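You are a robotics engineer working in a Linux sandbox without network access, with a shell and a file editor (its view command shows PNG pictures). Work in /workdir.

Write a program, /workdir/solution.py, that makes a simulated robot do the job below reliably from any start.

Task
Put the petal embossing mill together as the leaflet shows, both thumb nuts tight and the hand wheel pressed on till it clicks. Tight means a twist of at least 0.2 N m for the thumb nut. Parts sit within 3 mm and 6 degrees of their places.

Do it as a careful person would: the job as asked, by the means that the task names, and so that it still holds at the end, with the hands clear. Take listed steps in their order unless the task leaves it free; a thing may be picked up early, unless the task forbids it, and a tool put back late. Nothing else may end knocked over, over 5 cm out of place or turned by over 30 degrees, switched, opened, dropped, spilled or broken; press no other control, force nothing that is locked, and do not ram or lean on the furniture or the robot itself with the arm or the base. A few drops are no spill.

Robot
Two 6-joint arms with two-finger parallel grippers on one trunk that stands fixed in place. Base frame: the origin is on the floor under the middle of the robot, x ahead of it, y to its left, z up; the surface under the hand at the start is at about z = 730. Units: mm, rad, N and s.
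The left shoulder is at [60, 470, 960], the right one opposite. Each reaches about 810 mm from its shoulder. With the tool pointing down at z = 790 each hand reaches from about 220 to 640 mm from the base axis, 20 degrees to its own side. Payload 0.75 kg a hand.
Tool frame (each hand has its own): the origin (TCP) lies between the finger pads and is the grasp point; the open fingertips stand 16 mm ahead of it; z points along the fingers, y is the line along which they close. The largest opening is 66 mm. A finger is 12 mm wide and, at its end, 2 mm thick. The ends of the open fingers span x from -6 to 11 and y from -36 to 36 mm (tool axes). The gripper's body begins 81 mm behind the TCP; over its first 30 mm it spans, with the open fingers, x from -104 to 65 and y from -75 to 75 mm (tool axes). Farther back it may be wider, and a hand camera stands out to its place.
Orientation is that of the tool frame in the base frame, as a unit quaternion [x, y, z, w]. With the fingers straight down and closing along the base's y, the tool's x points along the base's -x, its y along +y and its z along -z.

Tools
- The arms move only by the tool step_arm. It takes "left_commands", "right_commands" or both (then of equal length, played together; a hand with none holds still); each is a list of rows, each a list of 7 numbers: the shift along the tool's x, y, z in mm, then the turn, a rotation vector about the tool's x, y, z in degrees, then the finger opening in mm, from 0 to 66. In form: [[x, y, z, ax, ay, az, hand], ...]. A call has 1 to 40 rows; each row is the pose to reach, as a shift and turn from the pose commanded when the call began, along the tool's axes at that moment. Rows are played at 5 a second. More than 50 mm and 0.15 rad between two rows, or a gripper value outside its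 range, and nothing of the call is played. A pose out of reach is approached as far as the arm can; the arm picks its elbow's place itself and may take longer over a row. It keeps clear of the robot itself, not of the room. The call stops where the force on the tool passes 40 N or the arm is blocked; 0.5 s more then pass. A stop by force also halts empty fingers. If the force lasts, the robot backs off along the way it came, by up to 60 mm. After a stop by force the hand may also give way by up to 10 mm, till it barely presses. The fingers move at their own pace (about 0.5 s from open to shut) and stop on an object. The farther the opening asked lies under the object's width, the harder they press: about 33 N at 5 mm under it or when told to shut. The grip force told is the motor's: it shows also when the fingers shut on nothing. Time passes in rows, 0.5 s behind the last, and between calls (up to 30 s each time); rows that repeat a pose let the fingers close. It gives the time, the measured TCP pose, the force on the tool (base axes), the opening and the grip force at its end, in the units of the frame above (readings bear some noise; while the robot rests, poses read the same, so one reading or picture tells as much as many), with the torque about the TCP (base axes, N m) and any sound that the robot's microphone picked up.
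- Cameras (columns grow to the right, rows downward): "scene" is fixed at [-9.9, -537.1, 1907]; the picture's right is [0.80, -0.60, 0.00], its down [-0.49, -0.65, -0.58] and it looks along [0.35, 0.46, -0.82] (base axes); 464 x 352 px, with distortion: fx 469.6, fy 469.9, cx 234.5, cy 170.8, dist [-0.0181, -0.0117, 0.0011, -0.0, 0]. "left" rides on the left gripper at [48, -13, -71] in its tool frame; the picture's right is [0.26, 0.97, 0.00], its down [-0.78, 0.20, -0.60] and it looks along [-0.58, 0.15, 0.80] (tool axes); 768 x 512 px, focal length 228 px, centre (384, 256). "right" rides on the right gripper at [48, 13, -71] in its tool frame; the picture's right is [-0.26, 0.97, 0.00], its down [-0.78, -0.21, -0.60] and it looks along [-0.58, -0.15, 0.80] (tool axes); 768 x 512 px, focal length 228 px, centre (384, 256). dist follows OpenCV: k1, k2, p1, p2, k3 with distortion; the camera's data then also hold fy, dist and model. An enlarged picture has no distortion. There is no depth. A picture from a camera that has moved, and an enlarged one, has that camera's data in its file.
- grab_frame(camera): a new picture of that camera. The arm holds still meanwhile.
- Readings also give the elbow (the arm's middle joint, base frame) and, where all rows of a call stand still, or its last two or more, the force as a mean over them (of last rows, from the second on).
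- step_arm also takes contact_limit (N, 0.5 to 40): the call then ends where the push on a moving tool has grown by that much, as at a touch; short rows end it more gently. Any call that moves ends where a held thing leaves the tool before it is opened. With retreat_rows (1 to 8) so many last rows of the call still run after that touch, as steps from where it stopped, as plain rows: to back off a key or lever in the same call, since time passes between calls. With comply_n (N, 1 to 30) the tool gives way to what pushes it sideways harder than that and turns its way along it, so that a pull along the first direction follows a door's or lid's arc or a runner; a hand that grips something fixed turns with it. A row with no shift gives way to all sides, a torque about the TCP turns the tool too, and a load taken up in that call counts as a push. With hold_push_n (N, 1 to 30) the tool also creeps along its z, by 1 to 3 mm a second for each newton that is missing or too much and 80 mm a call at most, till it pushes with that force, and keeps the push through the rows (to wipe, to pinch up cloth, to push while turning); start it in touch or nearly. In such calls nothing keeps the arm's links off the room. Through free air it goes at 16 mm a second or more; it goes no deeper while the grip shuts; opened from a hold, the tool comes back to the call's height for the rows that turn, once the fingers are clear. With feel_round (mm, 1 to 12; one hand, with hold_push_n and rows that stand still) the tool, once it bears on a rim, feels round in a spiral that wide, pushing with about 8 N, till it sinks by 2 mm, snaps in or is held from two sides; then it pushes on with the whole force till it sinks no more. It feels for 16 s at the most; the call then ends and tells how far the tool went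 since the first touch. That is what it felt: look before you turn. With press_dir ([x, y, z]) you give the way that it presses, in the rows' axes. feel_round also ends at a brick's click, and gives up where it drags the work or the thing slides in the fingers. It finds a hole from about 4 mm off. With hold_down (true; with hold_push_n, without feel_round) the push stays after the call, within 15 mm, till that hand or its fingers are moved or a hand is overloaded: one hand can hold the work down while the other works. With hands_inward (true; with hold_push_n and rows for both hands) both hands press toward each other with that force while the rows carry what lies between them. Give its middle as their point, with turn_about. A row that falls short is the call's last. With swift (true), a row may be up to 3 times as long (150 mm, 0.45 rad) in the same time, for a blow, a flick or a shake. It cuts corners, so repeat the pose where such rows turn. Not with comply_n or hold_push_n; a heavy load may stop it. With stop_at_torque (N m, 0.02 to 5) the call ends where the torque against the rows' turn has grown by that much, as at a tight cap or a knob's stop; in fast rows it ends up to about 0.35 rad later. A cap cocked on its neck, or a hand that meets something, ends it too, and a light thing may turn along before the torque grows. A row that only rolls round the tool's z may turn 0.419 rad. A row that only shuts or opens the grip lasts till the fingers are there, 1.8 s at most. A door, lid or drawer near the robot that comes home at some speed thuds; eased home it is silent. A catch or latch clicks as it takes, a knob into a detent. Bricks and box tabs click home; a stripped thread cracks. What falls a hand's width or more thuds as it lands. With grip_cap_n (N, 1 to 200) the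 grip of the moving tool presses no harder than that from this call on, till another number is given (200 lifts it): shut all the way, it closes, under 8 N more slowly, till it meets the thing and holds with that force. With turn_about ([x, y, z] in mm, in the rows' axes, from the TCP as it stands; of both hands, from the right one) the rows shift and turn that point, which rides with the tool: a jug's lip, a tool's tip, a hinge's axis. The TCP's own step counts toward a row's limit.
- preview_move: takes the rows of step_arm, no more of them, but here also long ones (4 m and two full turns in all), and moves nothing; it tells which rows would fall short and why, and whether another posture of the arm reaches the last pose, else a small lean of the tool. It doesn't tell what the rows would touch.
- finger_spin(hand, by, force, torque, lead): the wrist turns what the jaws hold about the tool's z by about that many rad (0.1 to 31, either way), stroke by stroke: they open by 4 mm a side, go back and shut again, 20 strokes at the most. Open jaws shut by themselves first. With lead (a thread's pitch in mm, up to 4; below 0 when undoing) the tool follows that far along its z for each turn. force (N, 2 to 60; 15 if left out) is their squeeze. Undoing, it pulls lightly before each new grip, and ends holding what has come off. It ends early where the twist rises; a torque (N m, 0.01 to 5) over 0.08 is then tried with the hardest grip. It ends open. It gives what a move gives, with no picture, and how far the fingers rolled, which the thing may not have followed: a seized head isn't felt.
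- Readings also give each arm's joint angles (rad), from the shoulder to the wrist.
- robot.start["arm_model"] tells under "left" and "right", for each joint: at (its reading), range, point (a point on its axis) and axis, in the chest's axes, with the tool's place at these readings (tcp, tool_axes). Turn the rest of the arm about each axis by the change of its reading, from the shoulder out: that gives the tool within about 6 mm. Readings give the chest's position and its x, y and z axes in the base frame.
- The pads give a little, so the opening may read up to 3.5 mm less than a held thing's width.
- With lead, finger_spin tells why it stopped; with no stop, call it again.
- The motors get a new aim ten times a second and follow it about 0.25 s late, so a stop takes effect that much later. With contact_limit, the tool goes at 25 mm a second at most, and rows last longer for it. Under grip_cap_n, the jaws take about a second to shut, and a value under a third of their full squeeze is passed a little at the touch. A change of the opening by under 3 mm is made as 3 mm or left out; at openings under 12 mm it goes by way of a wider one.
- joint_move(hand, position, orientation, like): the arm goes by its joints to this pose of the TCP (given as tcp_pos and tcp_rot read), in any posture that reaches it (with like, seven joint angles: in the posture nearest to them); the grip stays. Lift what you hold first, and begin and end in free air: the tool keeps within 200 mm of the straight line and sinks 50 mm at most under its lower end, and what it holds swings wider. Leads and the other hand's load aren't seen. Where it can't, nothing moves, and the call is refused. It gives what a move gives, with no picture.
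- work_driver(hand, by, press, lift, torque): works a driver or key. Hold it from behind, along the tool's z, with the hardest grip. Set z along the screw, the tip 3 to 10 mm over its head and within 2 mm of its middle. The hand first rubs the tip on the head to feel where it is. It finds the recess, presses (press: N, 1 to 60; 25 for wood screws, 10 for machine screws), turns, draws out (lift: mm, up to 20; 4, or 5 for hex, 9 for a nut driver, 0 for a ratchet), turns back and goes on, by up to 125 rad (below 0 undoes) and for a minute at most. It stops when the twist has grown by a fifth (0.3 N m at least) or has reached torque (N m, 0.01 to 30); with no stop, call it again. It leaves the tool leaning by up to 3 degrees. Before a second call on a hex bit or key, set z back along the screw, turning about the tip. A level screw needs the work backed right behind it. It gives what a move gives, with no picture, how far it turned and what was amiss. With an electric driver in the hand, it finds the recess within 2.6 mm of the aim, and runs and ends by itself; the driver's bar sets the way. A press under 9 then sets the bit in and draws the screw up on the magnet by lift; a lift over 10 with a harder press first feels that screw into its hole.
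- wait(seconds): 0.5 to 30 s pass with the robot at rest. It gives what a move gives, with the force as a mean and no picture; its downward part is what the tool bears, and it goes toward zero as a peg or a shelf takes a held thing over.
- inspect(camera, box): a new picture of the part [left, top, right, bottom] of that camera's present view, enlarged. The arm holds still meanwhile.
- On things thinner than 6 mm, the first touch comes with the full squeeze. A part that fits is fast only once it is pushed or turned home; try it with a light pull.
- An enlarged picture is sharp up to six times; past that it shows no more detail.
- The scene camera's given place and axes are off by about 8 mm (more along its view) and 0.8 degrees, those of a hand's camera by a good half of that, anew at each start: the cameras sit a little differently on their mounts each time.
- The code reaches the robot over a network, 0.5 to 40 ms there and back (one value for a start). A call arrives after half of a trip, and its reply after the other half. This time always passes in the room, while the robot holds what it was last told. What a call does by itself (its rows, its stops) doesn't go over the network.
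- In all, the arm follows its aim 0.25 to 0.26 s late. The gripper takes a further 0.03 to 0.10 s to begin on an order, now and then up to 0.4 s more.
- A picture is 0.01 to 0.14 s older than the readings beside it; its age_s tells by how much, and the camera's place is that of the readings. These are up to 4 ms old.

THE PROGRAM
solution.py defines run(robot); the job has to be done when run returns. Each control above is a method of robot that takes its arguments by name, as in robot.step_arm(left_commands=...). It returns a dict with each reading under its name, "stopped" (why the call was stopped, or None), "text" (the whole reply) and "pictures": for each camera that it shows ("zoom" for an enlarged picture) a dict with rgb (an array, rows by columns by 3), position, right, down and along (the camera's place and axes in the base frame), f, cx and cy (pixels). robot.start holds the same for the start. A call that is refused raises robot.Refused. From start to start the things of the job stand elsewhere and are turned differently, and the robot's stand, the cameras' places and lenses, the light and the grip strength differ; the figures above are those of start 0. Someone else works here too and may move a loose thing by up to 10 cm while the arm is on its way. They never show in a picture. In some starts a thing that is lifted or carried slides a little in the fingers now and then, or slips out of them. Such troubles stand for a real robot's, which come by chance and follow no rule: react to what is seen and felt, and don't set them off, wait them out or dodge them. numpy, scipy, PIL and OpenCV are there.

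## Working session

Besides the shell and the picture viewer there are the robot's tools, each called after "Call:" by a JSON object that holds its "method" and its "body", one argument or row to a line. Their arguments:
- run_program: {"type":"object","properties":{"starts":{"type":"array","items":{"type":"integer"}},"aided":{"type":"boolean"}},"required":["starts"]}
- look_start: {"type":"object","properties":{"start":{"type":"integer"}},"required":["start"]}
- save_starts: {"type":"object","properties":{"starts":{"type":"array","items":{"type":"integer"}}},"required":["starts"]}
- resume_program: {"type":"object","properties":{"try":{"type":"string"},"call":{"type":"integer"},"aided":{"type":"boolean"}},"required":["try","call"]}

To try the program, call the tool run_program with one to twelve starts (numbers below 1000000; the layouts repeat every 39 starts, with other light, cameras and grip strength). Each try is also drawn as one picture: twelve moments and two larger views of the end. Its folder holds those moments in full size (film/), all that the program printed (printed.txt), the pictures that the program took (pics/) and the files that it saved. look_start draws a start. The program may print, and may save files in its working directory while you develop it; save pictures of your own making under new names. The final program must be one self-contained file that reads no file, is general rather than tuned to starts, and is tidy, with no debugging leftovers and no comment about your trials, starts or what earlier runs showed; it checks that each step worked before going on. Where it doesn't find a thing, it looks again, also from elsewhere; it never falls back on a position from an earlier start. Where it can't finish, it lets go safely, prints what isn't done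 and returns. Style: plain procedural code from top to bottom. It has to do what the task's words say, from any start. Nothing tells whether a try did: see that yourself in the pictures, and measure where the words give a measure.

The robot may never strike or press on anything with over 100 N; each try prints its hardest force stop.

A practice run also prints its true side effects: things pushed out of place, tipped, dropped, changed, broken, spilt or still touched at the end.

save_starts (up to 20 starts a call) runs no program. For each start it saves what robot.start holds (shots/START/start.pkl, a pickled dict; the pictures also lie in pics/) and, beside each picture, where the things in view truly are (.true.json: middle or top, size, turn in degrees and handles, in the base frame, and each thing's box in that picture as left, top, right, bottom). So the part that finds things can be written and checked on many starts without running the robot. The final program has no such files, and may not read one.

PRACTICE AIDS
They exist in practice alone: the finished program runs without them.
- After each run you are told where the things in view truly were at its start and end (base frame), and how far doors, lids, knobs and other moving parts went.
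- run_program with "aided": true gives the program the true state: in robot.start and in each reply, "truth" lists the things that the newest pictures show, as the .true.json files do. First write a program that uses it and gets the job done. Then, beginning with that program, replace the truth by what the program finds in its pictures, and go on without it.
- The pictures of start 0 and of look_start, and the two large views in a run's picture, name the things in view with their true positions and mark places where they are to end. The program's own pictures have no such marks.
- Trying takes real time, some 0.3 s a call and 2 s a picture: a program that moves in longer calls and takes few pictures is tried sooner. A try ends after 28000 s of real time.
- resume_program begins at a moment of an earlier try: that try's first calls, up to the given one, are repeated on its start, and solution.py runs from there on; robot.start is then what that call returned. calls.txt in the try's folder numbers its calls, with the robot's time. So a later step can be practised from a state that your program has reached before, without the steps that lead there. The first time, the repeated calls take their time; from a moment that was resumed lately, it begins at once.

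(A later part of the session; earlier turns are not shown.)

```bash
cd /workdir; cat src/b_models.py; cat src/z_test2.py src/y_debug.py
```

```text
# ---------------------------------------------------------------- shapes, built from convex pieces

def box(x0, x1, y0, y1, z0, z1):
    return np.array([[x, y, z] for x in (x0, x1) for y in (y0, y1) for z in (z0, z1)], float)


def ring(r, z, n=32, x=0.0, y=0.0):
    a = np.arange(n) * 2 * np.pi / n
    return np.c_[x + r * np.cos(a), y + r * np.sin(a), np.full(n, float(z))]


def lathe(profile, n=32, x=0.0, y=0.0):
    return np.vstack([ring(r, z, n, x, y) for r, z in profile])


def prism(outline, axis, a, b):
    return np.vstack([np.insert(np.array(outline, float), axis, v, axis=1) for v in (a, b)])


def along_y(points):
    return points[:, [0, 2, 1]]


def distance(model, points):
    """How far points lie outside a shape; below zero inside it."""
    return np.maximum.reduceat(points @ model.planes[:, :3].T + model.planes[:, 3], model.first, axis=1).min(1)


def solid(pieces):
    planes = [np.unique(ConvexHull(P).equations.round(5), axis=0) for P in pieces]
    corners = np.vstack(pieces)
    low, high = corners.min(0), corners.max(0)
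    return Record(pieces=pieces, planes=np.vstack(planes), first=np.cumsum([0] + [len(p) for p in planes[:-1]]),
                  corners=corners, low=low, high=high, centre=(low + high) / 2,
                  radius=np.linalg.norm(corners - (low + high) / 2, axis=1).max())


def shape(pieces, holes=(), step=1.5):
    """A solid with samples along its edges. Shallow edges count only where they form the outline."""
    model, rows = solid(pieces), []
    for P in pieces:
        hull = ConvexHull(P)
        for i, neighbours in enumerate(hull.neighbors):
            for corner, j in enumerate(neighbours):
                n1, n2 = hull.equations[i, :3], hull.equations[j, :3]
                a, b = P[np.delete(hull.simplices[i], corner)]
                length = np.linalg.norm(b - a)
                if j > i and n1 @ n2 < 0.9999 and length > 0.3:
                    n = max(1, round(length / step))
                    rest = np.r_[(b - a) / length, n1, n2, n1 @ n2 > np.cos(20 * DEG), length / n]
                    rows.append(np.c_[a + np.outer((np.arange(n) + 0.5) / n, b - a), np.tile(rest, (n, 1))])
    E = np.vstack(rows)
    u, v = E[:, 6:9], np.cross(E[:, 3:6], E[:, 6:9])
    inside = sum(distance(model, E[:, :3] + 0.12 * (np.cos(a) * u + np.sin(a) * v)) < 0
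                 for a in (np.arange(24) + 0.5) * np.pi / 12)
    E = E[(inside < 23) & ((inside != 12) | (E[:, 12] > 0))]
    for rim, normal in holes:
        chord = rim - np.roll(rim, 1, 0)
        rest = np.tile(np.r_[normal, normal, 0], (len(rim), 1))
        E = np.vstack([E, np.c_[rim - chord / 2, unit(chord), rest, np.linalg.norm(chord, axis=1)]])
    model.at, model.tangent, model.n1, model.n2 = E[:, :3], E[:, 3:6], E[:, 6:9], E[:, 9:12]
    model.shallow, model.length = E[:, 12] > 0, E[:, 13]
    model.skin = model.at[np.unique(np.round(model.at / 6), axis=0, return_index=True)[1]]
    return model


CHEEK_Y, STUD_X, CHEEK_TOP, BRIDGE_TOP, THREAD_TOP, STUD_TOP = 62.1, 19.0, 116.1, 124.1, 130.0, 135.0


def frame_shape():
    arc = np.arange(0, 91, 15) * DEG
    corner = np.array([[np.cos(u) * np.cos(v), np.sin(u) * np.cos(v), np.sin(v)] for u in arc[::6] for v in arc])
    pieces = [np.vstack([[-14, 0, 7.85] + s * ([61.4, 73.4, 5.25] + 2.6 * corner) for s in box(-1, 1, -1, 1, -1, 1)])]
    for s in (1, -1):
        y0, y1 = s * (CHEEK_Y - 6), s * (CHEEK_Y + 6)
        pieces.append(box(-28, 28, y0, y1, 15.7, 52.9))
        for u in (1, -1):
            pieces.append(box(u * 5.4, u * 28, y0, y1, 52.9, 64.4))
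            pieces.append(np.vstack([box(u * 10.05, u * 28, y0, y1, 64.4, 113),
                                     box(u * 12, u * 28, y0 + s * 1.45, y1 - s * 1.45, CHEEK_TOP, CHEEK_TOP)]))
        pieces.append(lathe([(2.9, CHEEK_TOP), (2.9, STUD_TOP - 0.8), (2.1, STUD_TOP)], 24, s * STUD_X, s * CHEEK_Y))
        wall = np.array([[0, 15.7], [0, 59.9], [-0.2, 59.9], [-4.06, 57.7], [-4.06, 15.7]])
        pieces.append(prism((wall + [8.35, 0]) * [s, 1] - [56.2, 0], 1, -14.45, 14.45))
        pieces.append(prism((wall + [14.45, 0]) * [s, 1], 0, -64.55, -47.85))
    return shape(pieces, step=2)


def block_shape(height, notch=None):
    pieces = [prism([[s * 9.55, 0], [s * 9.55, height], [s * 6.4, height], [s * 6.4, 1.4], [s * 7.6, 0]], 0, u * 9.55, u * 14.1)
              for s in (1, -1) for u in (1, -1)]
    pieces.append(prism([[u * x, z] for u in (1, -1) for x, z in ((8.3, 0), (9.55, 1.4), (9.55, notch or height))], 1, -9.55, 9.55))
    if notch:
        pieces += [prism([[u * 9.55, notch], [u * 5.38, notch], [u * 5.38, height - 1.6], [u * 6.8, height], [u * 9.55, height]],
                         1, -9.55, 9.55) for u in (1, -1)]
    return shape(pieces, step=1)


def roller_shape(radius, bevel, collar, long_end=None):
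    pieces = [lathe([(radius - bevel, -35), (radius, -35 + bevel), (radius, 35 - bevel), (radius - bevel, 35)], 36)]
    for s, end in ((1, 73), (-1, long_end or 73)):
        pieces.append(lathe([(8, s * 35), (8, s * (collar - 0.5)), (7.5, s * collar)], 24))
        pieces.append(lathe([(5, s * collar), (5, s * (end - 1)), (4, s * end)], 24))
    if long_end:
        pieces.append(lathe([(7, -74), (7, -77)], 24))
    return shape([along_y(P) for P in pieces], step=2)


def nut_shape():
    return shape([lathe([(12.8, 5), (13.27, 5.45), (13.27, 14.55), (12.8, 15)]), lathe([(7, 0), (7, 5)])],
                 [(ring(3.33, 15, 24), Z), (ring(3.33, 0, 24), -Z)], step=1)


def wheel_shape():
    return shape([along_y(lathe([(24.6, -31.3), (27.6, -28.8), (27.6, -17.9), (25.6, -15.9)], 48)),
                  along_y(lathe([(11, -15.9), (11, -0.8), (10.2, 0)]))], [(along_y(ring(6.8, 0, 24)), Y)])


def feed_shape():
    return shape([box(-25, 25, -29, 29, 30.7, 34.9), box(-4.15, 4.15, -10, 10, 0, 30.7)]
                 + [box(-25, 25, s * 26.75, s * 29, 34.9, 44) for s in (1, -1)])


def bridge_shape():
    return shape([box(-28, 28, -76, 76, 0, 8)],
                 [(ring(4, z, 24, s * STUD_X, s * CHEEK_Y), n) for s in (1, -1) for z, n in ((8, Z), (0, -Z))], step=2)


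# ---------------------------------------------------------------- the gripper, in tool axes

PAD = np.array([3.5, 0, 9.0])
FINGER = [np.array([[-0.7, 0, 14.1], [9.3, 0, 14.4], [-0.7, 1.6, 14.1], [9.3, 1.6, 14.4],
                    [-20, 5.4, -40], [19.9, 5.4, -40], [-20, 25.8, -40], [19.9, 25.8, -40]]),
          box(-21, 31, 5.4, 27, -81, -40)]
BODY = [box(-22, 32, -75, 75, -112, -81), box(36, 67, -30, 30, -92, -62), box(-108, -58, -24, 24, -135, -94),
        box(-60, 36, -30, 30, -200, -108)]


def finger_shape(opening, pieces=1):
    return shape([(P + [0, opening / 2 - 0.1, 0]) * [1, s, 1] for s in (1, -1) for P in FINGER[:pieces]], step=1.2)


def gripper(opening, body_pieces):
    return solid([(P + [0, opening / 2, 0]) * [1, s, 1] for s in (1, -1) for P in FINGER] + BODY[:body_pieces])


def surface(corners, step):
    """Points spread over a piece whose eight corners are given as two rectangles."""
    counts = [int(np.ceil(np.abs(corners[k::2 * k] - corners[::2 * k]).max() / step)) + 1 for k in (4, 2, 1)]
    grid = np.stack(np.meshgrid(*[np.linspace(0, 1, n) for n in counts]), -1).reshape(-1, 3)
    grid = grid[((grid == 0) | (grid == 1)).any(1)]
    weights = np.prod([np.where(box(0, 1, 0, 1, 0, 1)[:, k], grid[:, k:k + 1], 1 - grid[:, k:k + 1]) for k in range(3)], 0)
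    return weights @ corners


def finger_slice(z0, z1):
    ends = [FINGER[0][:4] + (FINGER[0][4:] - FINGER[0][:4]) * (14.2 - z) / 54.2 for z in (z0, z1)]
    return np.vstack(ends)


FINGER_SKIN = np.vstack([surface(finger_slice(15.5, -8), 4), surface(finger_slice(-13, -40), 9), surface(FINGER[1], 14)])
BODY_SKIN = np.vstack([surface(P, 21) for P in BODY])


def hand_skin(opening):
    """Points on the hand, and the room that each of them should have to spare."""
    finger = FINGER_SKIN + [0, opening / 2, 0]
    points = np.vstack([finger, finger * [1, -1, 1], BODY_SKIN])
    return points, np.interp(points[:, 2], [-85, -40, 0], [7, 2.5, 0])


# ---------------------------------------------------------------- the parts

def turns_about(axis, n):
    return spin(np.outer(np.arange(n) * 2 * np.pi / n, axis))


def grasps(model, pinches):
    """Tool poses in the part's axes for pinches (point, closing axis, width, cost), from all sides.

    A pinch of endless cost serves only to fetch a part that is hemmed in.
    """
    poses, widths, costs = [], [], []
    for point, axis, width, cost in pinches:
        for way in (axis, -axis):
            across = np.roll(axis, 1)
            G = pose(np.c_[np.cross(way, across), way, across], point) @ turns_about(Y, 48) @ shift(-PAD)
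            points, spare = hand_skin(width + 5)
            room = (distance(model, carry(G, points).reshape(-1, 3)).reshape(len(G), -1) - spare).min(1)
            G = G[room > 1]
            poses.append(G)
            widths += [width] * len(G)
            costs += [cost] * len(G)
    return np.concatenate(poses), np.array(widths), np.array(costs, float)


def resting(model, downs):
    """Poses in which the part lies on the plane z = 0, one for each face nearest to the given directions."""
    faces = ConvexHull(model.corners).equations
    chosen = [faces[np.argmax(faces[:, :3] @ unit(d))] for d in downs]
    poses = [pose(align(f[:3] + 1e-7 * X, -Z), [0, 0, -f[3]]) for f in chosen]
    return np.array([shift(-carry(T, [model.centre])[0] * [1, 1, 0]) @ T for T in poses])


def kind(name, model, colours, same, downs, pinches, entry, gate, axis=0 * X, steady=1, way=-Z, lifted=0.0, mass=0.03,
         twin=None, crisp=1.0, snap=0.0):
    """What is known of a part: its looks, the turns that leave it the same, how it lies and how it is held.

    It goes into its seat along way: entry mm before the seat it is still clear of the mill, and from gate mm
    on it must be in line. A round part has an axis. So many of its rests are steady enough to lay it down in.
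    On its holder it lies lifted mm high. Turned end over end about the point twin, it looks almost the same.
    crisp tells how well its edges show. Its last snap mm go only under a firm push.
    """
    G, widths, costs = grasps(model, pinches)
    return Record(name=name, model=model, colours=colours, same=same, rests=resting(model, downs), grasps=G, widths=widths,
                  costs=costs, entry=entry, gate=gate, axis=axis, steady=steady, way=way, lifted=lifted, mass=mass, crisp=crisp,
                  snap=snap, twins=[] if twin is None else [nudge(np.eye(4), np.r_[0, 0, 0, np.pi * X], np.array(twin))])


def part_kinds():
    half = turns_about(Z, 2)
    round_y = turns_about(Y, 24)
    roller_pinches = [([0, y, 0], X, 33.2, abs(y) / 12) for y in (0, -12, 12)]
    sides = [-Z, Y, X, Z]
    kinds = [
        kind('rubber roller', roller_shape(16.7, 1, 55, 92), ('dark', 'pale'), round_y, [-Z], roller_pinches, 66, 17, Y,
             lifted=7, mass=0.15, twin=[0, 0, 0]),
        kind('bearing block', block_shape(33, 22.4), ('pale',), half, sides,
             [([0, 0, 16], Y, 19.1, 0), ([0, 0, 17], X, 28.2, 0.6)]
             + [pinch for s in (1, -1) for pinch in (([0, 7.5 * s, 23], X, 28.2, 0.8), ([0, 7 * s, 16.5], Z, 33, 1.5))], 50, 53, steady=3, twin=[0, 0, 16.5]),
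        kind('brass roller', roller_shape(16.4, 0.3, 51.7), ('gold', 'pale'), np.concatenate([round_y, half[1] @ round_y]),
             [-Z], roller_pinches, 30, 15, Y, lifted=7, mass=0.3),
        kind('pressure block', block_shape(16), ('red',), half, sides,
             [([0, 0, 11.5], Y, 19.1, 0), ([0, 0, 8], Y, 19.1, 0.8), ([0, 0, 8], Z, 16, 1)]
             + [([0, y, 9], X, 28.2, 1.2) for y in (-7.5, 7.5)], 17, 20, steady=3, twin=[0, 0, 8]),
        kind('bridge plate', bridge_shape(), ('pale',), half, [-Z],
             [([0, y, 4.5], X, 56, abs(y) / 15) for y in (0, -15, 15)] + [([0, 0, 7.5], X, 56, 2)], 19, 23, lifted=10, mass=0.15),
        kind('thumb nut', nut_shape(), ('gold',), turns_about(Z, 24), [-Z, Z, X], [([0, 0, 10.5], Y, 26.4, 0)], 6, 9, Z,
             steady=3, mass=0.05, crisp=0.8),
        kind('hand wheel', wheel_shape(), ('dark',), round_y, [-Y, -Z, Y - 0.9 * Z],
             [([0, -23.6, 0], X, 54.4, 0)], 17, 20, Y, way=Y, lifted=7, mass=0.08, crisp=0.78, snap=3.5),
        kind('feed table', feed_shape(), ('pale',), half, [-Z, X - 0.7 * Z, Y - 0.7 * Z, Z],
             [([x, 0, 37.5], Y, 58, abs(x) / 20) for x in (0, -10)] + [([0, 0, 34.5], X, 50, 0.8)]
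             + [([16, y, 44.6], Y, 2.3, np.inf) for y in (-27.9, 27.9)], 20, 24, mass=0.08)]
    return {k.name: k for k in kinds}


SEATS = [('rubber roller', [0, 0, 57.9]),
         ('bearing block', [0, CHEEK_Y, 66.4]), ('bearing block', [0, -CHEEK_Y, 66.4]),
         ('brass roller', [0, 0, 93.8]),
         ('pressure block', [0, CHEEK_Y, 99.4]), ('pressure block', [0, -CHEEK_Y, 99.4]),
         ('bridge plate', [0, 0, CHEEK_TOP]),
         ('thumb nut', [STUD_X, CHEEK_Y, THREAD_TOP]), ('thumb nut', [-STUD_X, -CHEEK_Y, THREAD_TOP]),
         ('hand wheel', [0, -76, 58.8]),
         ('feed table', [-56.2, 0, 40.0])]


def run(robot):
    try:
        first = resumed(robot)
        if first is None:
            begin(robot)
            survey()
            take_in(robot.wait(seconds=0.5)); checkpoint(0)
        if not first:
            make_room()
        if first == 9: doubt_frame()
        for k, (name, place) in list(enumerate(SEATS))[first or 0:LAST]:
            log('=====', k, name)
            mount(name, shift(place))
            take_in(robot.wait(seconds=0.5)); checkpoint(k + 1)
        print('DONE')
    except Trouble as t:
        log('GAVE UP', t); print('GAVE UP', t)
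    finally:
        dump(); pickle.dump(DRIVES, open('drives.pkl', 'wb'))
    clear_hands()
LAST = 11


import pickle, time, os
LOG, SHOWN, KEPT, T0, VERBOSE = [], [], [], time.time(), 0
def log(*a, level=0):
    np.set_printoptions(precision=2, suppress=True, linewidth=200)
    s = ' '.join(f'{x:.2f}' if isinstance(x, (float, np.floating)) else str(x) for x in a)
    t = getattr(W, 'reply', {}).get('time_s', 0)
    with open('log.txt', 'a') as f: f.write(f'[{t:6.1f} {time.time()-T0:5.0f}] {s}\n')
def keep(V):
    V.n = len(KEPT); KEPT.append(dict(n=V.n, hand=V.hand, q=V.q, f=V.f, c=V.c, opening=W.arms[V.hand].opening, state=W.state.copy(), tint=V.tint, t=W.reply.get('time_s')))
FITS = []
def show(V, model, T, others, text):
    FITS.append((getattr(V, 'n', -1), text, T if T is not None else [U for m, U in model], V.camera))
    im = (255 * (V.rgb[:, :, ::-1] / 255.) ** 0.75).astype(np.uint8).copy()
    for m, U, col in [(model, T, (0, 255, 255))] if not isinstance(model, list) else [(m, U, c) for (m, U), c in zip(model, [(0, 255, 255), (255, 0, 255), (0, 255, 0)])]:
        oth = [o for o in others if o[0] is not m or np.abs(o[1] - U).max() > 10]
        for p in project(V, carry(U, m.at[visible(V, m, U, oth, 700)]))[0]:
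            cv2.circle(im, tuple(np.round(p * 16).astype(int)), 14, col, -1, cv2.LINE_AA, 4)
    cv2.putText(im, f'{len(SHOWN)} v{getattr(V,"n",-1)} {text}', (5, 28), 0, 0.9, (0, 0, 0), 5); cv2.putText(im, f'{len(SHOWN)} v{getattr(V,"n",-1)} {text}', (5, 28), 0, 0.9, (0, 255, 255), 2)
    cv2.imwrite(f'show_{len(SHOWN):03d}.jpg', im, [1, 80]); SHOWN.append(text); log(f'  show {len(SHOWN)-1} v{getattr(V,"n",-1)}', text)
def dump(name='state.pkl'):
    d = {k: v for k, v in vars(W).items() if k not in ('robot', 'reply')}
    pickle.dump(dict(W=d, kept=KEPT, fits=FITS), open(name, 'wb'))
DRIVES = []
def note_drive(h, learn):
    a = W.arms[h]
    DRIVES.append(dict(h=h, learn=learn, way=a.way.copy(), aim=a.aim, goal=a.goal, q=a.q.copy(), mass=a.held.kind.mass if a.held else 0, force=a.force, t=W.reply['time_s']))
def checkpoint(k):
    log('CHECKPOINT', k, 'time', W.reply['time_s'])
    dump(f'state_{k}.pkl'); pickle.dump(DRIVES, open('drives.pkl', 'wb'))
def restore(robot, fn):
    d = pickle.load(open(fn, 'rb'))['W']
    vars(W).update(d); W.robot, W.frame, W.kinds = robot, frame_shape(), part_kinds()
    for t in W.things: t.kind = W.kinds[t.kind.name]
    W.heard = ''
    take_in(robot.wait(seconds=0.5))
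def resumed(robot):
    """Restores the checkpoint named in /workdir/dev/resume.txt if this is a resumed try; gives the next step."""
    if robot.start['time_s'] < 1: return None
    import glob, re
    for run in open('/workdir/dev/resume.txt').read().split():
        for m in re.finditer(r'CHECKPOINT (\d+) time ([\d.]+)', open(f'/workdir/runs/{run}/log.txt').read()):
            if abs(float(m[2]) - robot.start['time_s']) < 0.06:
                restore(robot, f'/workdir/runs/{run}/state_{m[1]}.pkl'); log('resumed', run, m[1])
                return int(m[1])
    raise RuntimeError(f'no checkpoint at {robot.start["time_s"]}')
def truth_log(h):
    if 'truth' in W.robot.start:
        r = W.robot.inspect(camera=h, box=[234, 156, 534, 356])
        log('   truth', [(t['name'][:5], t['centre'], t.get('yaw'), t.get('tilt')) for t in r.get('truth', []) if t['name'] in ('thumb nut', 'mill frame', 'hand wheel', 'rubber roller') and t['centre'][2] > 780])
def hear(reply):
    odd = [l for l in reply.get('text', '').split('\n') if any(w in l.lower() for w in ('heard',))]
    if odd: log('SOUND', odd, repr(reply.get('heard')))
```

```bash
cd /workdir; cat src/e_world.py; cat dev/off.py dev/t_mc.py dev/t_l3.py
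```

```text
# ---------------------------------------------------------------- looking

BLOB_AREAS = {'rubber roller': (600, 3300), 'hand wheel': (700, 3300), 'brass roller': (700, 3300), 'bridge plate': (2500, 11000),
              'feed table': (700, 5000), 'thumb nut': (90, 800), 'pressure block': (100, 1200), 'bearing block': (170, 1800)}


def place_view(V):
    V.camera = camera_pose(V.hand, V.q, offsets_of(V.hand))
    V.eye, V.tool = V.camera[:3, 3], tool_pose(V.hand, V.q)
    V.own = [(V.gripper, V.tool), (STAND, np.eye(4))]
    return V


def hand_view(h, picture):
    arm = W.arms[h]
    V = view(picture, np.eye(4))
    as_read = pose(np.array([picture[k] for k in ('right', 'down', 'along')]).T, picture['position'])
    V.hand, V.tint, V.gripper = h, arm.tint, gripper(arm.opening, 1)
    V.q = backward(h, as_read @ inv(CAMERA_MOUNT[h]))
    keep(V) #D
    return place_view(V)


def look(h, centre=None, radius=0.0):
    """A picture by the hand's camera: the whole of it, or enlarged round a place."""
    arm = W.arms[h]
    if centre is not None:
        x = carry(inv(camera_pose(h, arm.q, offsets_of(h))), [centre])[0]
        depth = max(x[2], 20)
        half = np.array([1.5, 1]) * np.clip(arm.focal * radius * np.linalg.norm(x) / depth ** 2, 43, 256)
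        middle = np.clip(arm.focal * x[:2] / depth + [384, 256], half, [768, 512] - half)
        if half[1] < 220:
            corners = np.r_[middle - half, middle + half].round().astype(int).tolist()
            return hand_view(h, W.robot.inspect(camera=h, box=corners)['pictures']['zoom'])
    picture = W.robot.grab_frame(camera=h)['pictures'][h]
    arm.tint = board_tint(picture['rgb'], arm.tint)
    return hand_view(h, picture)


def middle_of(model, T):
    return carry(T, [model.centre])[0]


def look_at(h, thing):
    T = tool_pose(h) @ W.arms[h].grip if thing is W.arms[h].held else thing.T
    return look(h, middle_of(thing.kind.model, T), 1.3 * thing.kind.model.radius + 10)


def find_mount(h, picture):
    """Where the camera truly sits on the hand, from the edges of the fingers in its picture."""
    V, fingers = view(picture, CAMERA_MOUNT[h]), finger_shape(W.arms[h].opening)
    fingers.length = fingers.length * np.where(fingers.at[:, 2] > -36, 1, 1e-4)
    poses = [shift((CAMERA_MOUNT[h][:3, 3] - [4, 0, 0]) * s) for s in (-0.12, -0.06, 0, 0.06, 0.12)]
    fits = [refine([V], fingers, T, belief(np.eye(4), 5, 0.2), []) for T in sweep(V, fingers, poses, 12, [], 5)]
    best = max(fits, key=lambda f: f.score)
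    log('mount', h, best.score, gap(np.eye(4), inv(best.T))[:3]) #D
    return inv(best.T) @ CAMERA_MOUNT[h] if best.score > 0.5 else None


def calibrate(V, fit):
    """Kalman update of the arm's offsets and the frame's place from a sighting of the frame."""
    centre = shift(W.frame.centre)
    sighted = inv(V.camera) @ fit.T @ centre
    noise = 4 * np.linalg.inv(fit.weight) + np.diag(np.repeat([0.5, 0.15 * DEG], 3) ** 2)
    steps = np.tile(np.repeat([1e-4, 1e-4, 0.02, 1e-4], 3), 2).tolist() + [0.02, 0.02, 0.02, 1e-4]

    def miss(state):
        return gap(frame_pose(state) @ centre, camera_pose(V.hand, V.q, offsets_of(V.hand, state)) @ sighted)

    for drift in (0.15, 3, 60):
        spread, state = W.spread + np.diag(np.r_[np.zeros(24), drift, drift, 0, drift / 150] ** 2), W.state
        for _ in range(3):
            now = miss(state)
            J = np.array([(miss(state + d) - now) / d.sum() for d in np.diag(steps)]).T
            surprise, S = now + J @ (W.state - state), J @ spread @ J.T + noise
            gain = spread @ J.T @ np.linalg.inv(S)
            state = W.state - gain @ surprise
        oddness = surprise @ np.linalg.solve(S, surprise)
        log('  frame', V.hand, fit.score, surprise[:3], surprise[3:] / DEG, oddness, level=1) #D
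        if oddness < 30:
            W.state, W.spread = state, spread - gain @ J @ spread
            return True
    return False


def doubt_frame():
    """Allow for the frame having slid a little under a push."""
    W.spread = W.spread + np.diag(np.r_[np.zeros(24), 2, 2, 0, DEG] ** 2)


def covers(V, skip=None):
    """Everything that may hide something from a view."""
    arm = W.arms[V.hand]
    held = [(arm.held.kind.model, V.tool @ arm.grip)] if arm.held and arm.held is not skip else []
    return V.own + held + loose_shapes(skip)


def sight_frame(views, guesses=(), reach=25):
    """Find the frame in views from one posture and learn from it. Gives its pose as these views show it."""
    V, F = views[0], frame_pose()
    others = covers(V) + seated_shapes()
    fits = [] if len(guesses) else [refine(views, W.frame, F, belief(F, 5, 1.5), others)]
    if not fits or fits[0].score < 0.5:
        guesses = guesses if len(guesses) else F @ spin(np.outer([-8, -4, 0, 4, 8], DEG * Z))
        fits += [refine(views, W.frame, T, belief(T, 20, 5), others, (12, 8, 5, 3, 2, 1.2)) for T in sweep(V, W.frame, guesses, reach, others, 5)]
    fit = max(fits, key=lambda f: f.score, default=None)
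    if fit: show(V, W.frame, fit.T, others, f'frame {fit.score:.2f}') #D
    if fit is None or fit.score < 0.42:
        return None
    teal, _, in_view = coverage(V, W.frame, fit.T, ['teal'], others)
    sighted = inv(V.camera) @ fit.T
    if teal < 0.55 or in_view < 0.1 or not calibrate(V, fit):
        return None
    for U in views:
        place_view(U)
    return refine(views, W.frame, V.camera @ sighted, belief(frame_pose(), 0.35, 0.1), covers(V) + seated_shapes(), (2, 1.2)).T


def blobs(V, mask, z, areas):
    """Middles and outlines of the patches of a mask whose size, were they at height z, is within areas."""
    mask = cv2.morphologyEx(mask.astype(np.uint8), cv2.MORPH_OPEN, np.ones((3, 3)))
    n, labels, stats, centres = cv2.connectedComponentsWithStats(cv2.morphologyEx(mask, cv2.MORPH_CLOSE, np.ones((3, 3))))
    found = []
    for i in range(1, n):
        place = on_plane(V, centres[i], z)[0]
        x = project(V, place[None])[1][0]
        area = stats[i, 4] * x[2] ** 3 / V.f ** 2 / np.linalg.norm(x)
        if areas[0] < area < areas[1] and np.linalg.norm(x) < 650 and place[0] > 140:
            found.append((area, place, np.argwhere(labels == i)[:, ::-1]))
    return [f[1:] for f in sorted(found, key=lambda f: -f[0])]


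def find_frame(V):
    """Search a whole picture for the frame."""
    others = covers(V) + seated_shapes()
    for place, _ in blobs(V, colours(V)['teal'], TABLE_Z + 45, (4000, 45000))[:2]:
        guesses = shift(np.r_[place[:2], W.state[26]]) @ turns_about(Z, 60) @ shift([10, 0, 0])
        fits = [refine([V], W.frame, T, belief(T, 20, 5), others, (12, 8, 5, 3, 2, 1.2)) for T in sweep(V, W.frame, guesses, 45, others, 6)]
        fit = max(fits, key=lambda f: f.score, default=None)
        if fit and fit.score > 0.58 and coverage(V, W.frame, fit.T, ['teal'], others)[2] > 0.55:
            W.state[[24, 25, 27]] = fit.T[0, 3], fit.T[1, 3], np.arctan2(fit.T[1, 0], fit.T[0, 0])
            W.spread[[24, 25, 27], [24, 25, 27]] += [100 ** 2, 100 ** 2, 1]
            if calibrate(V, fit):
                W.frame_known = True
                place_view(V)
                return True
    return False


def strain(q):
    """How awkward postures are."""
    limits = np.maximum(np.maximum(JOINT_LOW + 0.22 - q, q - JOINT_HIGH + 0.22), 0) / 0.22
    stretch = np.maximum(1.1 - q[..., 2], 0) / 0.38
    return np.where(in_reach(q), 0.5 * (limits ** 2).sum(-1) + stretch ** 2 + 0.1 * np.abs(q[..., 3]) + 0.05 * np.abs(q[..., 5]), np.inf)


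def viewpoint(h, target, away, tried=()):
    """A posture that shows a place from above and clear of the fingers, unlike the postures tried."""
    arm = W.arms[h]
    grid = np.meshgrid(np.arange(12) * 30 * DEG, np.array([8, 22, 36, 50]) * DEG, np.arange(12) * 30 * DEG, [1, 1.3])
    yaw, tilt, roll, far = [g.ravel() for g in grid]
    R = pointing(yaw, tilt, roll)
    eyes = target - away * far[:, None] * R[..., 2]
    q = joints_for(h, pose(R @ align(unit([0, -0.4, 1]), Z), eyes) @ inv(arm.mount))
    cost = strain(q) + 1.2 * tilt + 2 * (far - 1) + 0.15 * np.abs(q - arm.q).sum(1)
    for other_hand, other in tried:
        eye = camera_pose(other_hand, other, offsets_of(other_hand))[:3, 3]
        cost += 1.5 * np.exp(-((unit(eyes - target) - unit(eye - target)) ** 2).sum(1) / 0.2)
        cost += (other_hand == h) * 0.8 * np.exp(-(q - other)[:, 5] ** 2)
    screens = [(STAND, np.eye(4))] + [s for s in mill_shapes()[:1] if np.linalg.norm(middle_of(*s) - target) > 60]
    shapes = obstacles() + W.leaflet + W.unseen
    for i in np.argsort(cost)[:min(150, np.isfinite(cost).sum())]:
        if not any(hidden(m, T, eyes[i], target[None], 8)[0] for m, T in screens) and free_room(h, q[i:i + 1], WIDE_OPEN, shapes)[0] > 24:
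            return q[i]
    return None


def go_and_see(target, away, tried, hands=None):
    """Bring a camera over a place, by the nearer arm if it can. Gives the hand."""
    for h in hands or sorted(SIDE, key=lambda h: np.linalg.norm(shoulder(h) - target)):
        q = viewpoint(h, target, away, tried)
        if q is not None:
            W.arms[h].fingers = W.arms[h].fingers if W.arms[h].held else WIDE_OPEN
            travel(h, q)
            tried.append((h, q))
            return h
    raise Trouble('a place is out of sight')


def floor_under(place):
    x = carry(inv(W.board), [place])[0]
    return W.board[2, 3] - BOARD_THICKNESS * (abs(x[0]) > BOARD.high[0] or abs(x[1]) > BOARD.high[1])


def likely_rest(kind, T):
    """What is to be believed of a part that seems to lie at T: if it is nearly level, it lies level."""
    ups = (kind.rests[:, None] @ kind.same)[..., 2, :3].reshape(-1, 3) @ T[:3, :3].T
    up, centre = ups[np.argmax(ups[:, 2])], middle_of(kind.model, T)
    if up[2] < np.cos(8.5 * DEG):
        return belief(T, 5, 5)
    tilt, axis = rotvec(align(up, Z)), T[:3, :3] @ kind.axis
    level = nudge(T, np.r_[0, 0, 0, tilt - axis * (tilt @ axis)], centre)
    height = carry(level, kind.model.corners)[:, 2].min() - floor_under(centre)
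    if abs(height) > 3.5:
        return belief(level, [10, 10, 4], [2, 2, 20])
    return belief(shift(-height * Z) @ level, [10, 10, 1.5], [1, 1, 20])


def fit_part(views, kind, T, prior, others, widths=(9, 6, 4, 2.5, 1.5, 1.2)):
    """Refine a part's pose. A round part is kept from turning about its own axis."""
    axis = np.r_[0, 0, 0, T[:3, :3] @ kind.axis]
    fit = refine(views, kind.model, T, Record(T=prior.T, weight=prior.weight + 1e7 * np.outer(axis, axis)), others, widths)
    fit.score /= kind.crisp
    return fit


def best_match(V, kind, poses, reach, others, sd=(6, 8), keep=4):
    """The best fit of a part that starts from any of the poses, judged by its edges and its colour."""
    best = Record(quality=0.0, score=0.0, in_view=0.0, T=poses[0])
    for T in sweep(V, kind.model, poses, reach, others, keep):
        fit = fit_part([V], kind, T, belief(T, *sd), others, (9, 6, 4, 2.5, 1.5))
        inside, rim, in_view = coverage(V, kind.model, fit.T, kind.colours, others)
        fit.quality = fit.score * min(1, inside / 0.7) * (1 - max(0, rim - 0.25)) * min(1, in_view / 0.45)
        fit.in_view = in_view
        best = max(best, fit, key=lambda f: f.quality)
    return best


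def settle(views, kind, T, others):
    """The exact pose of a loose part that lies at about T, or end over end from that."""
    fits = [fit_part(views, kind, U, likely_rest(kind, U), others, (4, 2.5, 1.5, 1.2)) for U in [T] + [T @ twin for twin in kind.twins]]
    log('   settle', [round(f.evidence) for f in fits], [round(f.score, 2) for f in fits]) #D
    return max(fits, key=lambda f: f.evidence + 12 * (f is fits[0])).T


def identify(V, kind, place, lenient):
    """The pose of a part of this kind near a place, however it lies, or None."""
    model, others = kind.model, covers(V) + mill_shapes()
    lying = shift(np.r_[place[:2], floor_under(place) + kind.lifted / 2]) @ turns_about(Z, int(16 + 0.55 * model.radius))[:, None] @ kind.rests
    lying = lying.reshape(-1, 4, 4)
    best = best_match(V, kind, lying, 7 + 0.2 * model.radius, others, keep=6)
    if best.quality < 0.68 and model.radius < 50:
        leaning = [nudge(T, np.r_[0, 0, 3, 23 * DEG * a], middle_of(model, T)) for T in lying for a in (X, Y, -X, -Y)]
        best = max(best, best_match(V, kind, leaning, 9, others, keep=6), key=lambda f: f.quality)
    show(V, model, best.T, others, f'{kind.name[:7]} {best.score:.2f} {best.quality:.2f}') #D
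    if best.quality < (0.45 if lenient else 0.58) or best.in_view < (0.5 if lenient else 0.9):
        return None
    return settle([V], kind, best.T, others)


def find_again(thing, views):
    """Find a part near where it is thought to lie, in views of which the first is the newest."""
    kind, V = thing.kind, views[0]
    others, centre = covers(V, thing) + mill_shapes(), middle_of(kind.model, thing.T)
    poses = [nudge(thing.T, np.r_[0, 0, 0, a * DEG * Z], centre) for a in (0, -5, 5)]
    best = best_match(V, kind, poses, 12, others, keep=3)
    show(V, kind.model, best.T, others, f'again {best.score:.2f} {best.quality:.2f}') #D
    still = np.linalg.norm(middle_of(kind.model, best.T) - centre) < 4
    if best.quality < 0.45 and best.score < (0.65 if still else 0.9):
        return False
    thing.T = settle(views if still else views[:1], kind, best.T, others)
    return True


def note_holder(kind, T):
    """A part that lies above the board has its holder under it."""
    low, centre = carry(T, kind.model.corners)[:, 2].min(), middle_of(kind.model, T)
    if kind.lifted and low > W.board[2, 3] + 3 and not any(np.linalg.norm(U[:2, 3] - centre[:2]) < 30 for _, U in W.holders):
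        top = centre[2] - 3 * (kind.name == 'bridge plate') - W.board[2, 3]
        half = [13, 0.62 * (kind.model.high - kind.model.centre)[1] + 5]
        yaw = np.arctan2(-T[0, 1], T[1, 1])
        W.holders.append((solid([box(-half[0], half[0], -half[1], half[1], 0, top)]), pose(turn(yaw * Z), np.r_[centre[:2], W.board[2, 3]])))


def note_wood(V, unexplained):
    """Take wooden things on the board for obstacles."""
    top = W.board[2, 3]
    on_board = silhouette(V, [(solid([box(-155, 155, -395, 395, -1, 0)]), W.board)])
    for place, pixels in blobs(V, colours(V)['wood'] & unexplained & on_board, top + 12, (200, 2500)):
        steep = unit(V.eye - place)[2] > 0.75
        if steep and not any(np.linalg.norm(U[:2, 3] - place[:2]) < 60 for _, U in W.holders):
            low, high = [cv2.convexHull((on_plane(V, pixels, z) - place)[:, :2].astype(np.float32)) for z in (top, top + 20)]
            area, outline = cv2.intersectConvexConvex(low, high)
            if area > 60:
                W.holders.append((solid([prism(outline[:, 0], 2, 0, 24)]), shift(np.r_[place[:2], top])))
                log('holder at', place, area) #D


def missing(name):
    return sum(n == name for n, _ in SEATS) - sum(t.kind.name == name for t in W.things)


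def forget(thing, T):
    """Strike a part from the list, to be looked for first where it was last thought to be."""
    W.things = [t for t in W.things if t is not thing]
    W.lost_at = middle_of(thing.kind.model, T) * [1, 1, 0] + W.board[2, 3] * Z


def scan(V, lenient=False):
    """Bring the list of loose parts up to date with a whole picture just taken. Only if lenient do half hidden ones count."""
    for thing in [t for t in W.things if t.seat is None and not any(t is a.held for a in W.arms.values())]:
        pixel, x = project(V, middle_of(thing.kind.model, thing.T)[None])
        if 30 < x[0, 2] < 450 and (pixel > 25).all() and (pixel < V.size - 25).all():
            inside, _, in_view = coverage(V, thing.kind.model, thing.T, thing.kind.colours, covers(V, thing) + mill_shapes())
            if in_view > 0.7 and inside < 0.2 and not find_again(thing, [look_at(V.hand, thing)]):
                log('gone', thing.kind.name, inside) #D
                forget(thing, thing.T)
    close_ups, by_hand = [], silhouette(V, V.own[:1], 5)
    for name, areas in BLOB_AREAS.items():
        kind = W.kinds[name]
        unexplained = ~silhouette(V, covers(V) + mill_shapes(), 2)
        for place, pixels in blobs(V, colours(V)[kind.colours[0]] & unexplained, W.board[2, 3] + 15, areas):
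            x = carry(inv(W.board), [place])[0]
            whole = (pixels > 1).all() and (pixels < V.size - 2).all() and not by_hand[pixels[:, 1], pixels[:, 0]].any()
            if missing(name) <= 0 or not whole or not -215 < x[0] < 215 + 60 * lenient or abs(x[1]) > 560 or np.linalg.norm(place - V.eye) > 480:
                continue
            size = 1.35 * kind.model.radius + 10
            near = [U for U, p, r in close_ups if np.linalg.norm(p - place) < 10 and size <= r < 1.7 * size]
            U = near[0] if near else look(V.hand, place, size)
            close_ups.append((U, place, size))
            T = identify(U, kind, place, lenient)
            if T is not None and all(np.linalg.norm(middle_of(*s) - middle_of(kind.model, T)) > 14 for s in loose_shapes()):
                W.things.append(Record(kind=kind, T=T, seat=None))
                note_holder(kind, T)
                log('found', name, middle_of(kind.model, T), 'up', T[2, :3], 'yaw', np.arctan2(T[1, 0], T[0, 0]) / DEG) #D
    note_wood(V, ~silhouette(V, covers(V) + mill_shapes(), 3))


BOARD = shape([box(-170, 170, -410, 410, -BOARD_THICKNESS, 0)], step=6)
WALL = solid([box(-600, 900, 560, 900, -90, 900)])


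def find_board(views):
    """Fit the board to the purple in the views; behind it the leaflet stands."""
    points = []
    for V in map(place_view, views):
        for _, pixels in blobs(V, colours(V)['board'], W.state[26], (15000, np.inf)):
            points.append(on_plane(V, pixels[::5], W.state[26])[:, :2])
    if not points:
        raise Trouble('the board is not to be seen')
    centre, size, angle = cv2.minAreaRect(np.vstack(points).astype(np.float32))
    yaw = ((angle + 90 * (size[0] > size[1]) + 90) % 180 - 90) * DEG
    T = pose(turn(yaw * Z), np.r_[centre, W.state[26]])
    W.board = refine(views, BOARD, T, belief(T, [30, 30, 0.1], [0.01, 0.01, 3]), [], (16, 10, 6, 3, 2)).T
    W.fixed = [(STAND, np.eye(4)), (BOARD, W.board), (solid([box(-600, 900, -1200, 1200, -90, -BOARD_THICKNESS)]), W.board),
               (WALL, W.board)]
    W.leaflet = [(solid([prism([[205, -9], [400, 270], [500, 270], [500, -9]], 1, -330, 330)]), W.board)]
    W.unseen = [(solid([box(-220, 260, -520, 520, 0, 40)]), W.board)]
    log('board', W.board[:3, 3], rotvec(W.board) / DEG, size) #D


def search(names, places=None):
    """Look over the board, from ever new sides, until no part of these kinds is missing."""
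    tried = []
    grid = [(0, 270), (0, -270), (110, 0), (-130, 0), (130, 330), (130, -330), (-140, 330), (-140, -330), (130, 150), (130, -150)]
    targets = list(places or []) + list(carry(W.board, np.c_[grid, np.zeros(len(grid))]))
    for k, target in enumerate(targets + targets):
        if all(missing(n) <= 0 for n in names):
            return True
        try:
            scan(look(go_and_see(target, 290, tried)), k >= len(targets))
        except Trouble as trouble:
            log('search:', trouble) #D
            continue
    return all(missing(n) <= 0 for n in names)


def survey():
    """Find the frame, calibrate both arms on it, then find the board and the parts."""
    tried, wide = [], []
    found = any(find_frame(hand_view(h, W.robot.start['pictures'][h])) for h in SIDE)
    for x, y in [(460, 110), (460, -110), (460, 330), (460, -330), (380, 0), (560, 0)]:
        found = found or find_frame(look(go_and_see(np.array([x, y, TABLE_Z]), 380, tried)))
    if not found:
        raise Trouble('the frame is not to be seen')
    for h in ('right', 'left'):
        tried, sightings = [], 0
        while sightings < 3:
            if len(tried) > 7:
                raise Trouble(f'the {h} arm cannot be calibrated on the frame')
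            centre = middle_of(W.frame, frame_pose())
            wide.append(look(go_and_see(centre, 270, tried, [h])))
            sightings += sight_frame([look(h, centre, 130), wide[-1]], reach=40) is not None or find_frame(place_view(wide[-1]))
    find_board(wide)
    scan(wide[-1])
    search(W.kinds)


def begin(robot):
    W.robot, W.frame, W.kinds, W.frame_known = robot, frame_shape(), part_kinds(), False
    W.things, W.holders, W.leaflet, W.unseen, W.lost_at, W.heard = [], [], [], [], None, ''
    W.fixed = [(STAND, np.eye(4)), (solid([box(100, 1300, -1200, 1200, 600, TABLE_Z + 150)]), np.eye(4)),
               (WALL, shift([400, 30, TABLE_Z]))]
    W.state = np.r_[np.zeros(24), 0, 0, TABLE_Z + BOARD_THICKNESS, 0]
    W.spread = np.diag(np.r_[np.tile(np.repeat([2.5 * DEG, 2.5 * DEG, 1.5, 0.4 * DEG], 3), 2), 1, 1, 1.5, 0.01] ** 2)
    W.arms = {h: Record(other=other, held=None, grip=None, width=0.0, fingers=WIDE_OPEN, way=np.zeros(6), trim=np.zeros((2, 6)))
              for h, other in (('left', 'right'), ('right', 'left'))}
    take_in(robot.start)
    for h, arm in W.arms.items():
        picture = robot.start['pictures'][h]
        arm.focal, arm.tint = picture['f'], board_tint(picture['rgb'], np.array([0.12, 0.22, 4.8]))
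        mount = find_mount(h, picture)
        arm.mount = CAMERA_MOUNT[h] if mount is None else mount
    for h in SIDE:
        anchor(h)
import sys,time,pickle,os; sys.path[:0]=['/workdir','/workdir/dev']
import numpy as np, solution as S
from solution import *
np.set_printoptions(precision=2,suppress=True,linewidth=200)
def load(fn):
    d=pickle.load(open(fn,'rb')); vars(W).update(d['W']); W.frame,W.kinds=frame_shape(),part_kinds()
    for t in W.things: t.kind=W.kinds[t.kind.name]
    W.reply={'time_s':0}; return d
S.log=lambda *a,**k: print(*[f'{x:.2f}' if isinstance(x,float) else x for x in a])
import glob,json
S.show=lambda *a,**k: None
OFFS={}
def getview(run,n,kept=None):
    """Rebuild view n of a run (sets W.state to that of the time)."""
    kept=kept or pickle.load(open(f'/workdir/runs/{run}/state.pkl','rb'))['kept']
    fs=[f for f in sorted(glob.glob(f'/workdir/runs/{run}/pics/*.png'),key=lambda f:int(os.path.basename(f).split('_')[0])) if not os.path.basename(f).startswith('000')]
    k=kept[n]
    if run not in OFFS:
        F=[json.load(open(f[:-3]+'json'))['f'] for f in fs]
        OFFS[run]=max(range(-6,7),key=lambda o:sum(0<=i-o<len(F) and abs(F[i-o]-kk['f'])<1 for i,kk in enumerate(kept)))
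    off=OFFS[run]
    f=fs[n-off] if n>=off else f'/workdir/runs/{run}/pics/000_{k["hand"]}.png'
    j=json.load(open(f[:-3]+'json')); assert abs(j['f']-k['f'])<1,(f,j['f'],k['f'])
    j['rgb']=cv2.imread(f)[:,:,::-1].copy()
    V=view(j,np.eye(4)); V.hand,V.tint,V.q,V.gripper,V.n=k['hand'],k['tint'],k['q'],gripper(k['opening'],1),n
    W.state=k['state'].copy(); return place_view(V)
def overlay(V,items,others=(),g=0.75):
    im=(255*(V.rgb[:,:,::-1]/255.)**g).astype(np.uint8).copy()
    for (m,U),col in zip(items,[(0,255,255),(255,0,255),(0,255,0),(0,0,255),(255,255,0)]*3):
        oth=list(others)+[o for o in items if o[1] is not U]
        for p in project(V,carry(U,m.at[visible(V,m,U,oth,900)]))[0]: cv2.circle(im,tuple(np.round(p*16).astype(int)),12,col,-1,cv2.LINE_AA,4)
    return im
from t_plan import *
S.log=lambda *a,**k:None
def sample(seed):
    rng=np.random.default_rng(seed); n=seed%20; setup(n,None)
    k=int(rng.choice([1,2,4,5,7,8,10])); name,place=SEATS[k]; S.missing=lambda n:0
    for nm,pl in SEATS[:k]:
        if not any(t.kind.name==nm and t.seat is None for t in W.things): W.things.append(Record(kind=W.kinds[nm],T=None,seat=shift(pl))); continue
        t=choose(nm,shift(pl)); t.seat=shift(pl)
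    if not any(t.kind.name==name and t.seat is None for t in W.things): return None
    th=choose(name,shift(place)); c=middle_of(th.kind.model,th.T); T0=th.T
    for _ in range(50):
        a,r=rng.uniform(0,6.283),rng.uniform(40,100); d=np.r_[r*np.cos(a),r*np.sin(a),0]
        d[2]=floor_under(c+d)-floor_under(c)
        T=nudge(T0,np.r_[d,0,0,rng.uniform(-25,25)*DEG],c)
        x=carry(inv(W.board),[c+d])[0]
        if clearance(carry(T[None],th.kind.model.skin),0,W.holders+mill_shapes()+loose_shapes(th)+W.leaflet)[0]>8 and abs(x[0])<160 and abs(x[1])<400: break
    else: return None
    th.T=T; return th,k
if __name__=='__main__':
  for seed in range(int(sys.argv[1]),int(sys.argv[2])):
    s=sample(seed)
    if s is None: continue
    th,k=s; t0=time.time()
    c=cheapest(options(th.kind,th.T[None],30*Z),0,30*Z,12,obstacles(th)); res='proper'
    if c is None:
        c=rough_pick(th); res='FAIL' if c is None else 'rough %.1f'%c.cost
    p=middle_of(th.kind.model,th.T)
    print(seed,th.kind.name,p.round(),'rel',(p-frame_pose()[:3,3])[:2].round(),res,'%.0fs'%(time.time()-t0),flush=True)
from off import *
S.log=lambda *a,**k:None
d=load('/workdir/runs/029_start3/state_5.pkl')
th=[t for t in W.things if t.kind.name=='pressure block' and t.seat is None][0]
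yaw,tilt,roll=[g.ravel() for g in np.meshgrid(np.arange(-90,91,5)*DEG,np.arange(20,75,2)*DEG,np.arange(36)*10*DEG)]
R=pointing(yaw,tilt,roll)
for low in (0.52,0.40):
  S.JOINT_LOW[2]=low
  for nm,tip,op in (('top',middle_of(th.kind.model,th.T)+[-5,-5,8],0),('side+',middle_of(th.kind.model,th.T)+[0,-20,2],0),('grasp',middle_of(th.kind.model,th.T)+[0,0,2],40)):
    T=pose(R,tip)@shift([-4,0,-14.3])
    for h in ['right']:
        q=joints_for(h,T); ok=in_reach(q); load_=weight_torques(h,q,0.03)[:,1]
        i=np.flatnonzero(ok)
        if not len(i): print(nm,h,'no reach'); continue
        for sn,sh in (('all',obstacles(th)),('floor',W.fixed),('frame',W.fixed+mill_shapes()[:1]),('mill',W.fixed+mill_shapes())):
            room=hand_room(h,q[i],op,sh); k=i[np.argmax(room)]
            print(low,nm,sn,'reach',len(i),'clear',(room>0).sum(),'best room %.1f'%room.max(),'yaw',round(yaw[k]/DEG),'tilt',round(tilt[k]/DEG),'roll',round(roll[k]/DEG),'load %.1f'%load_[k],'q',q[k])
```

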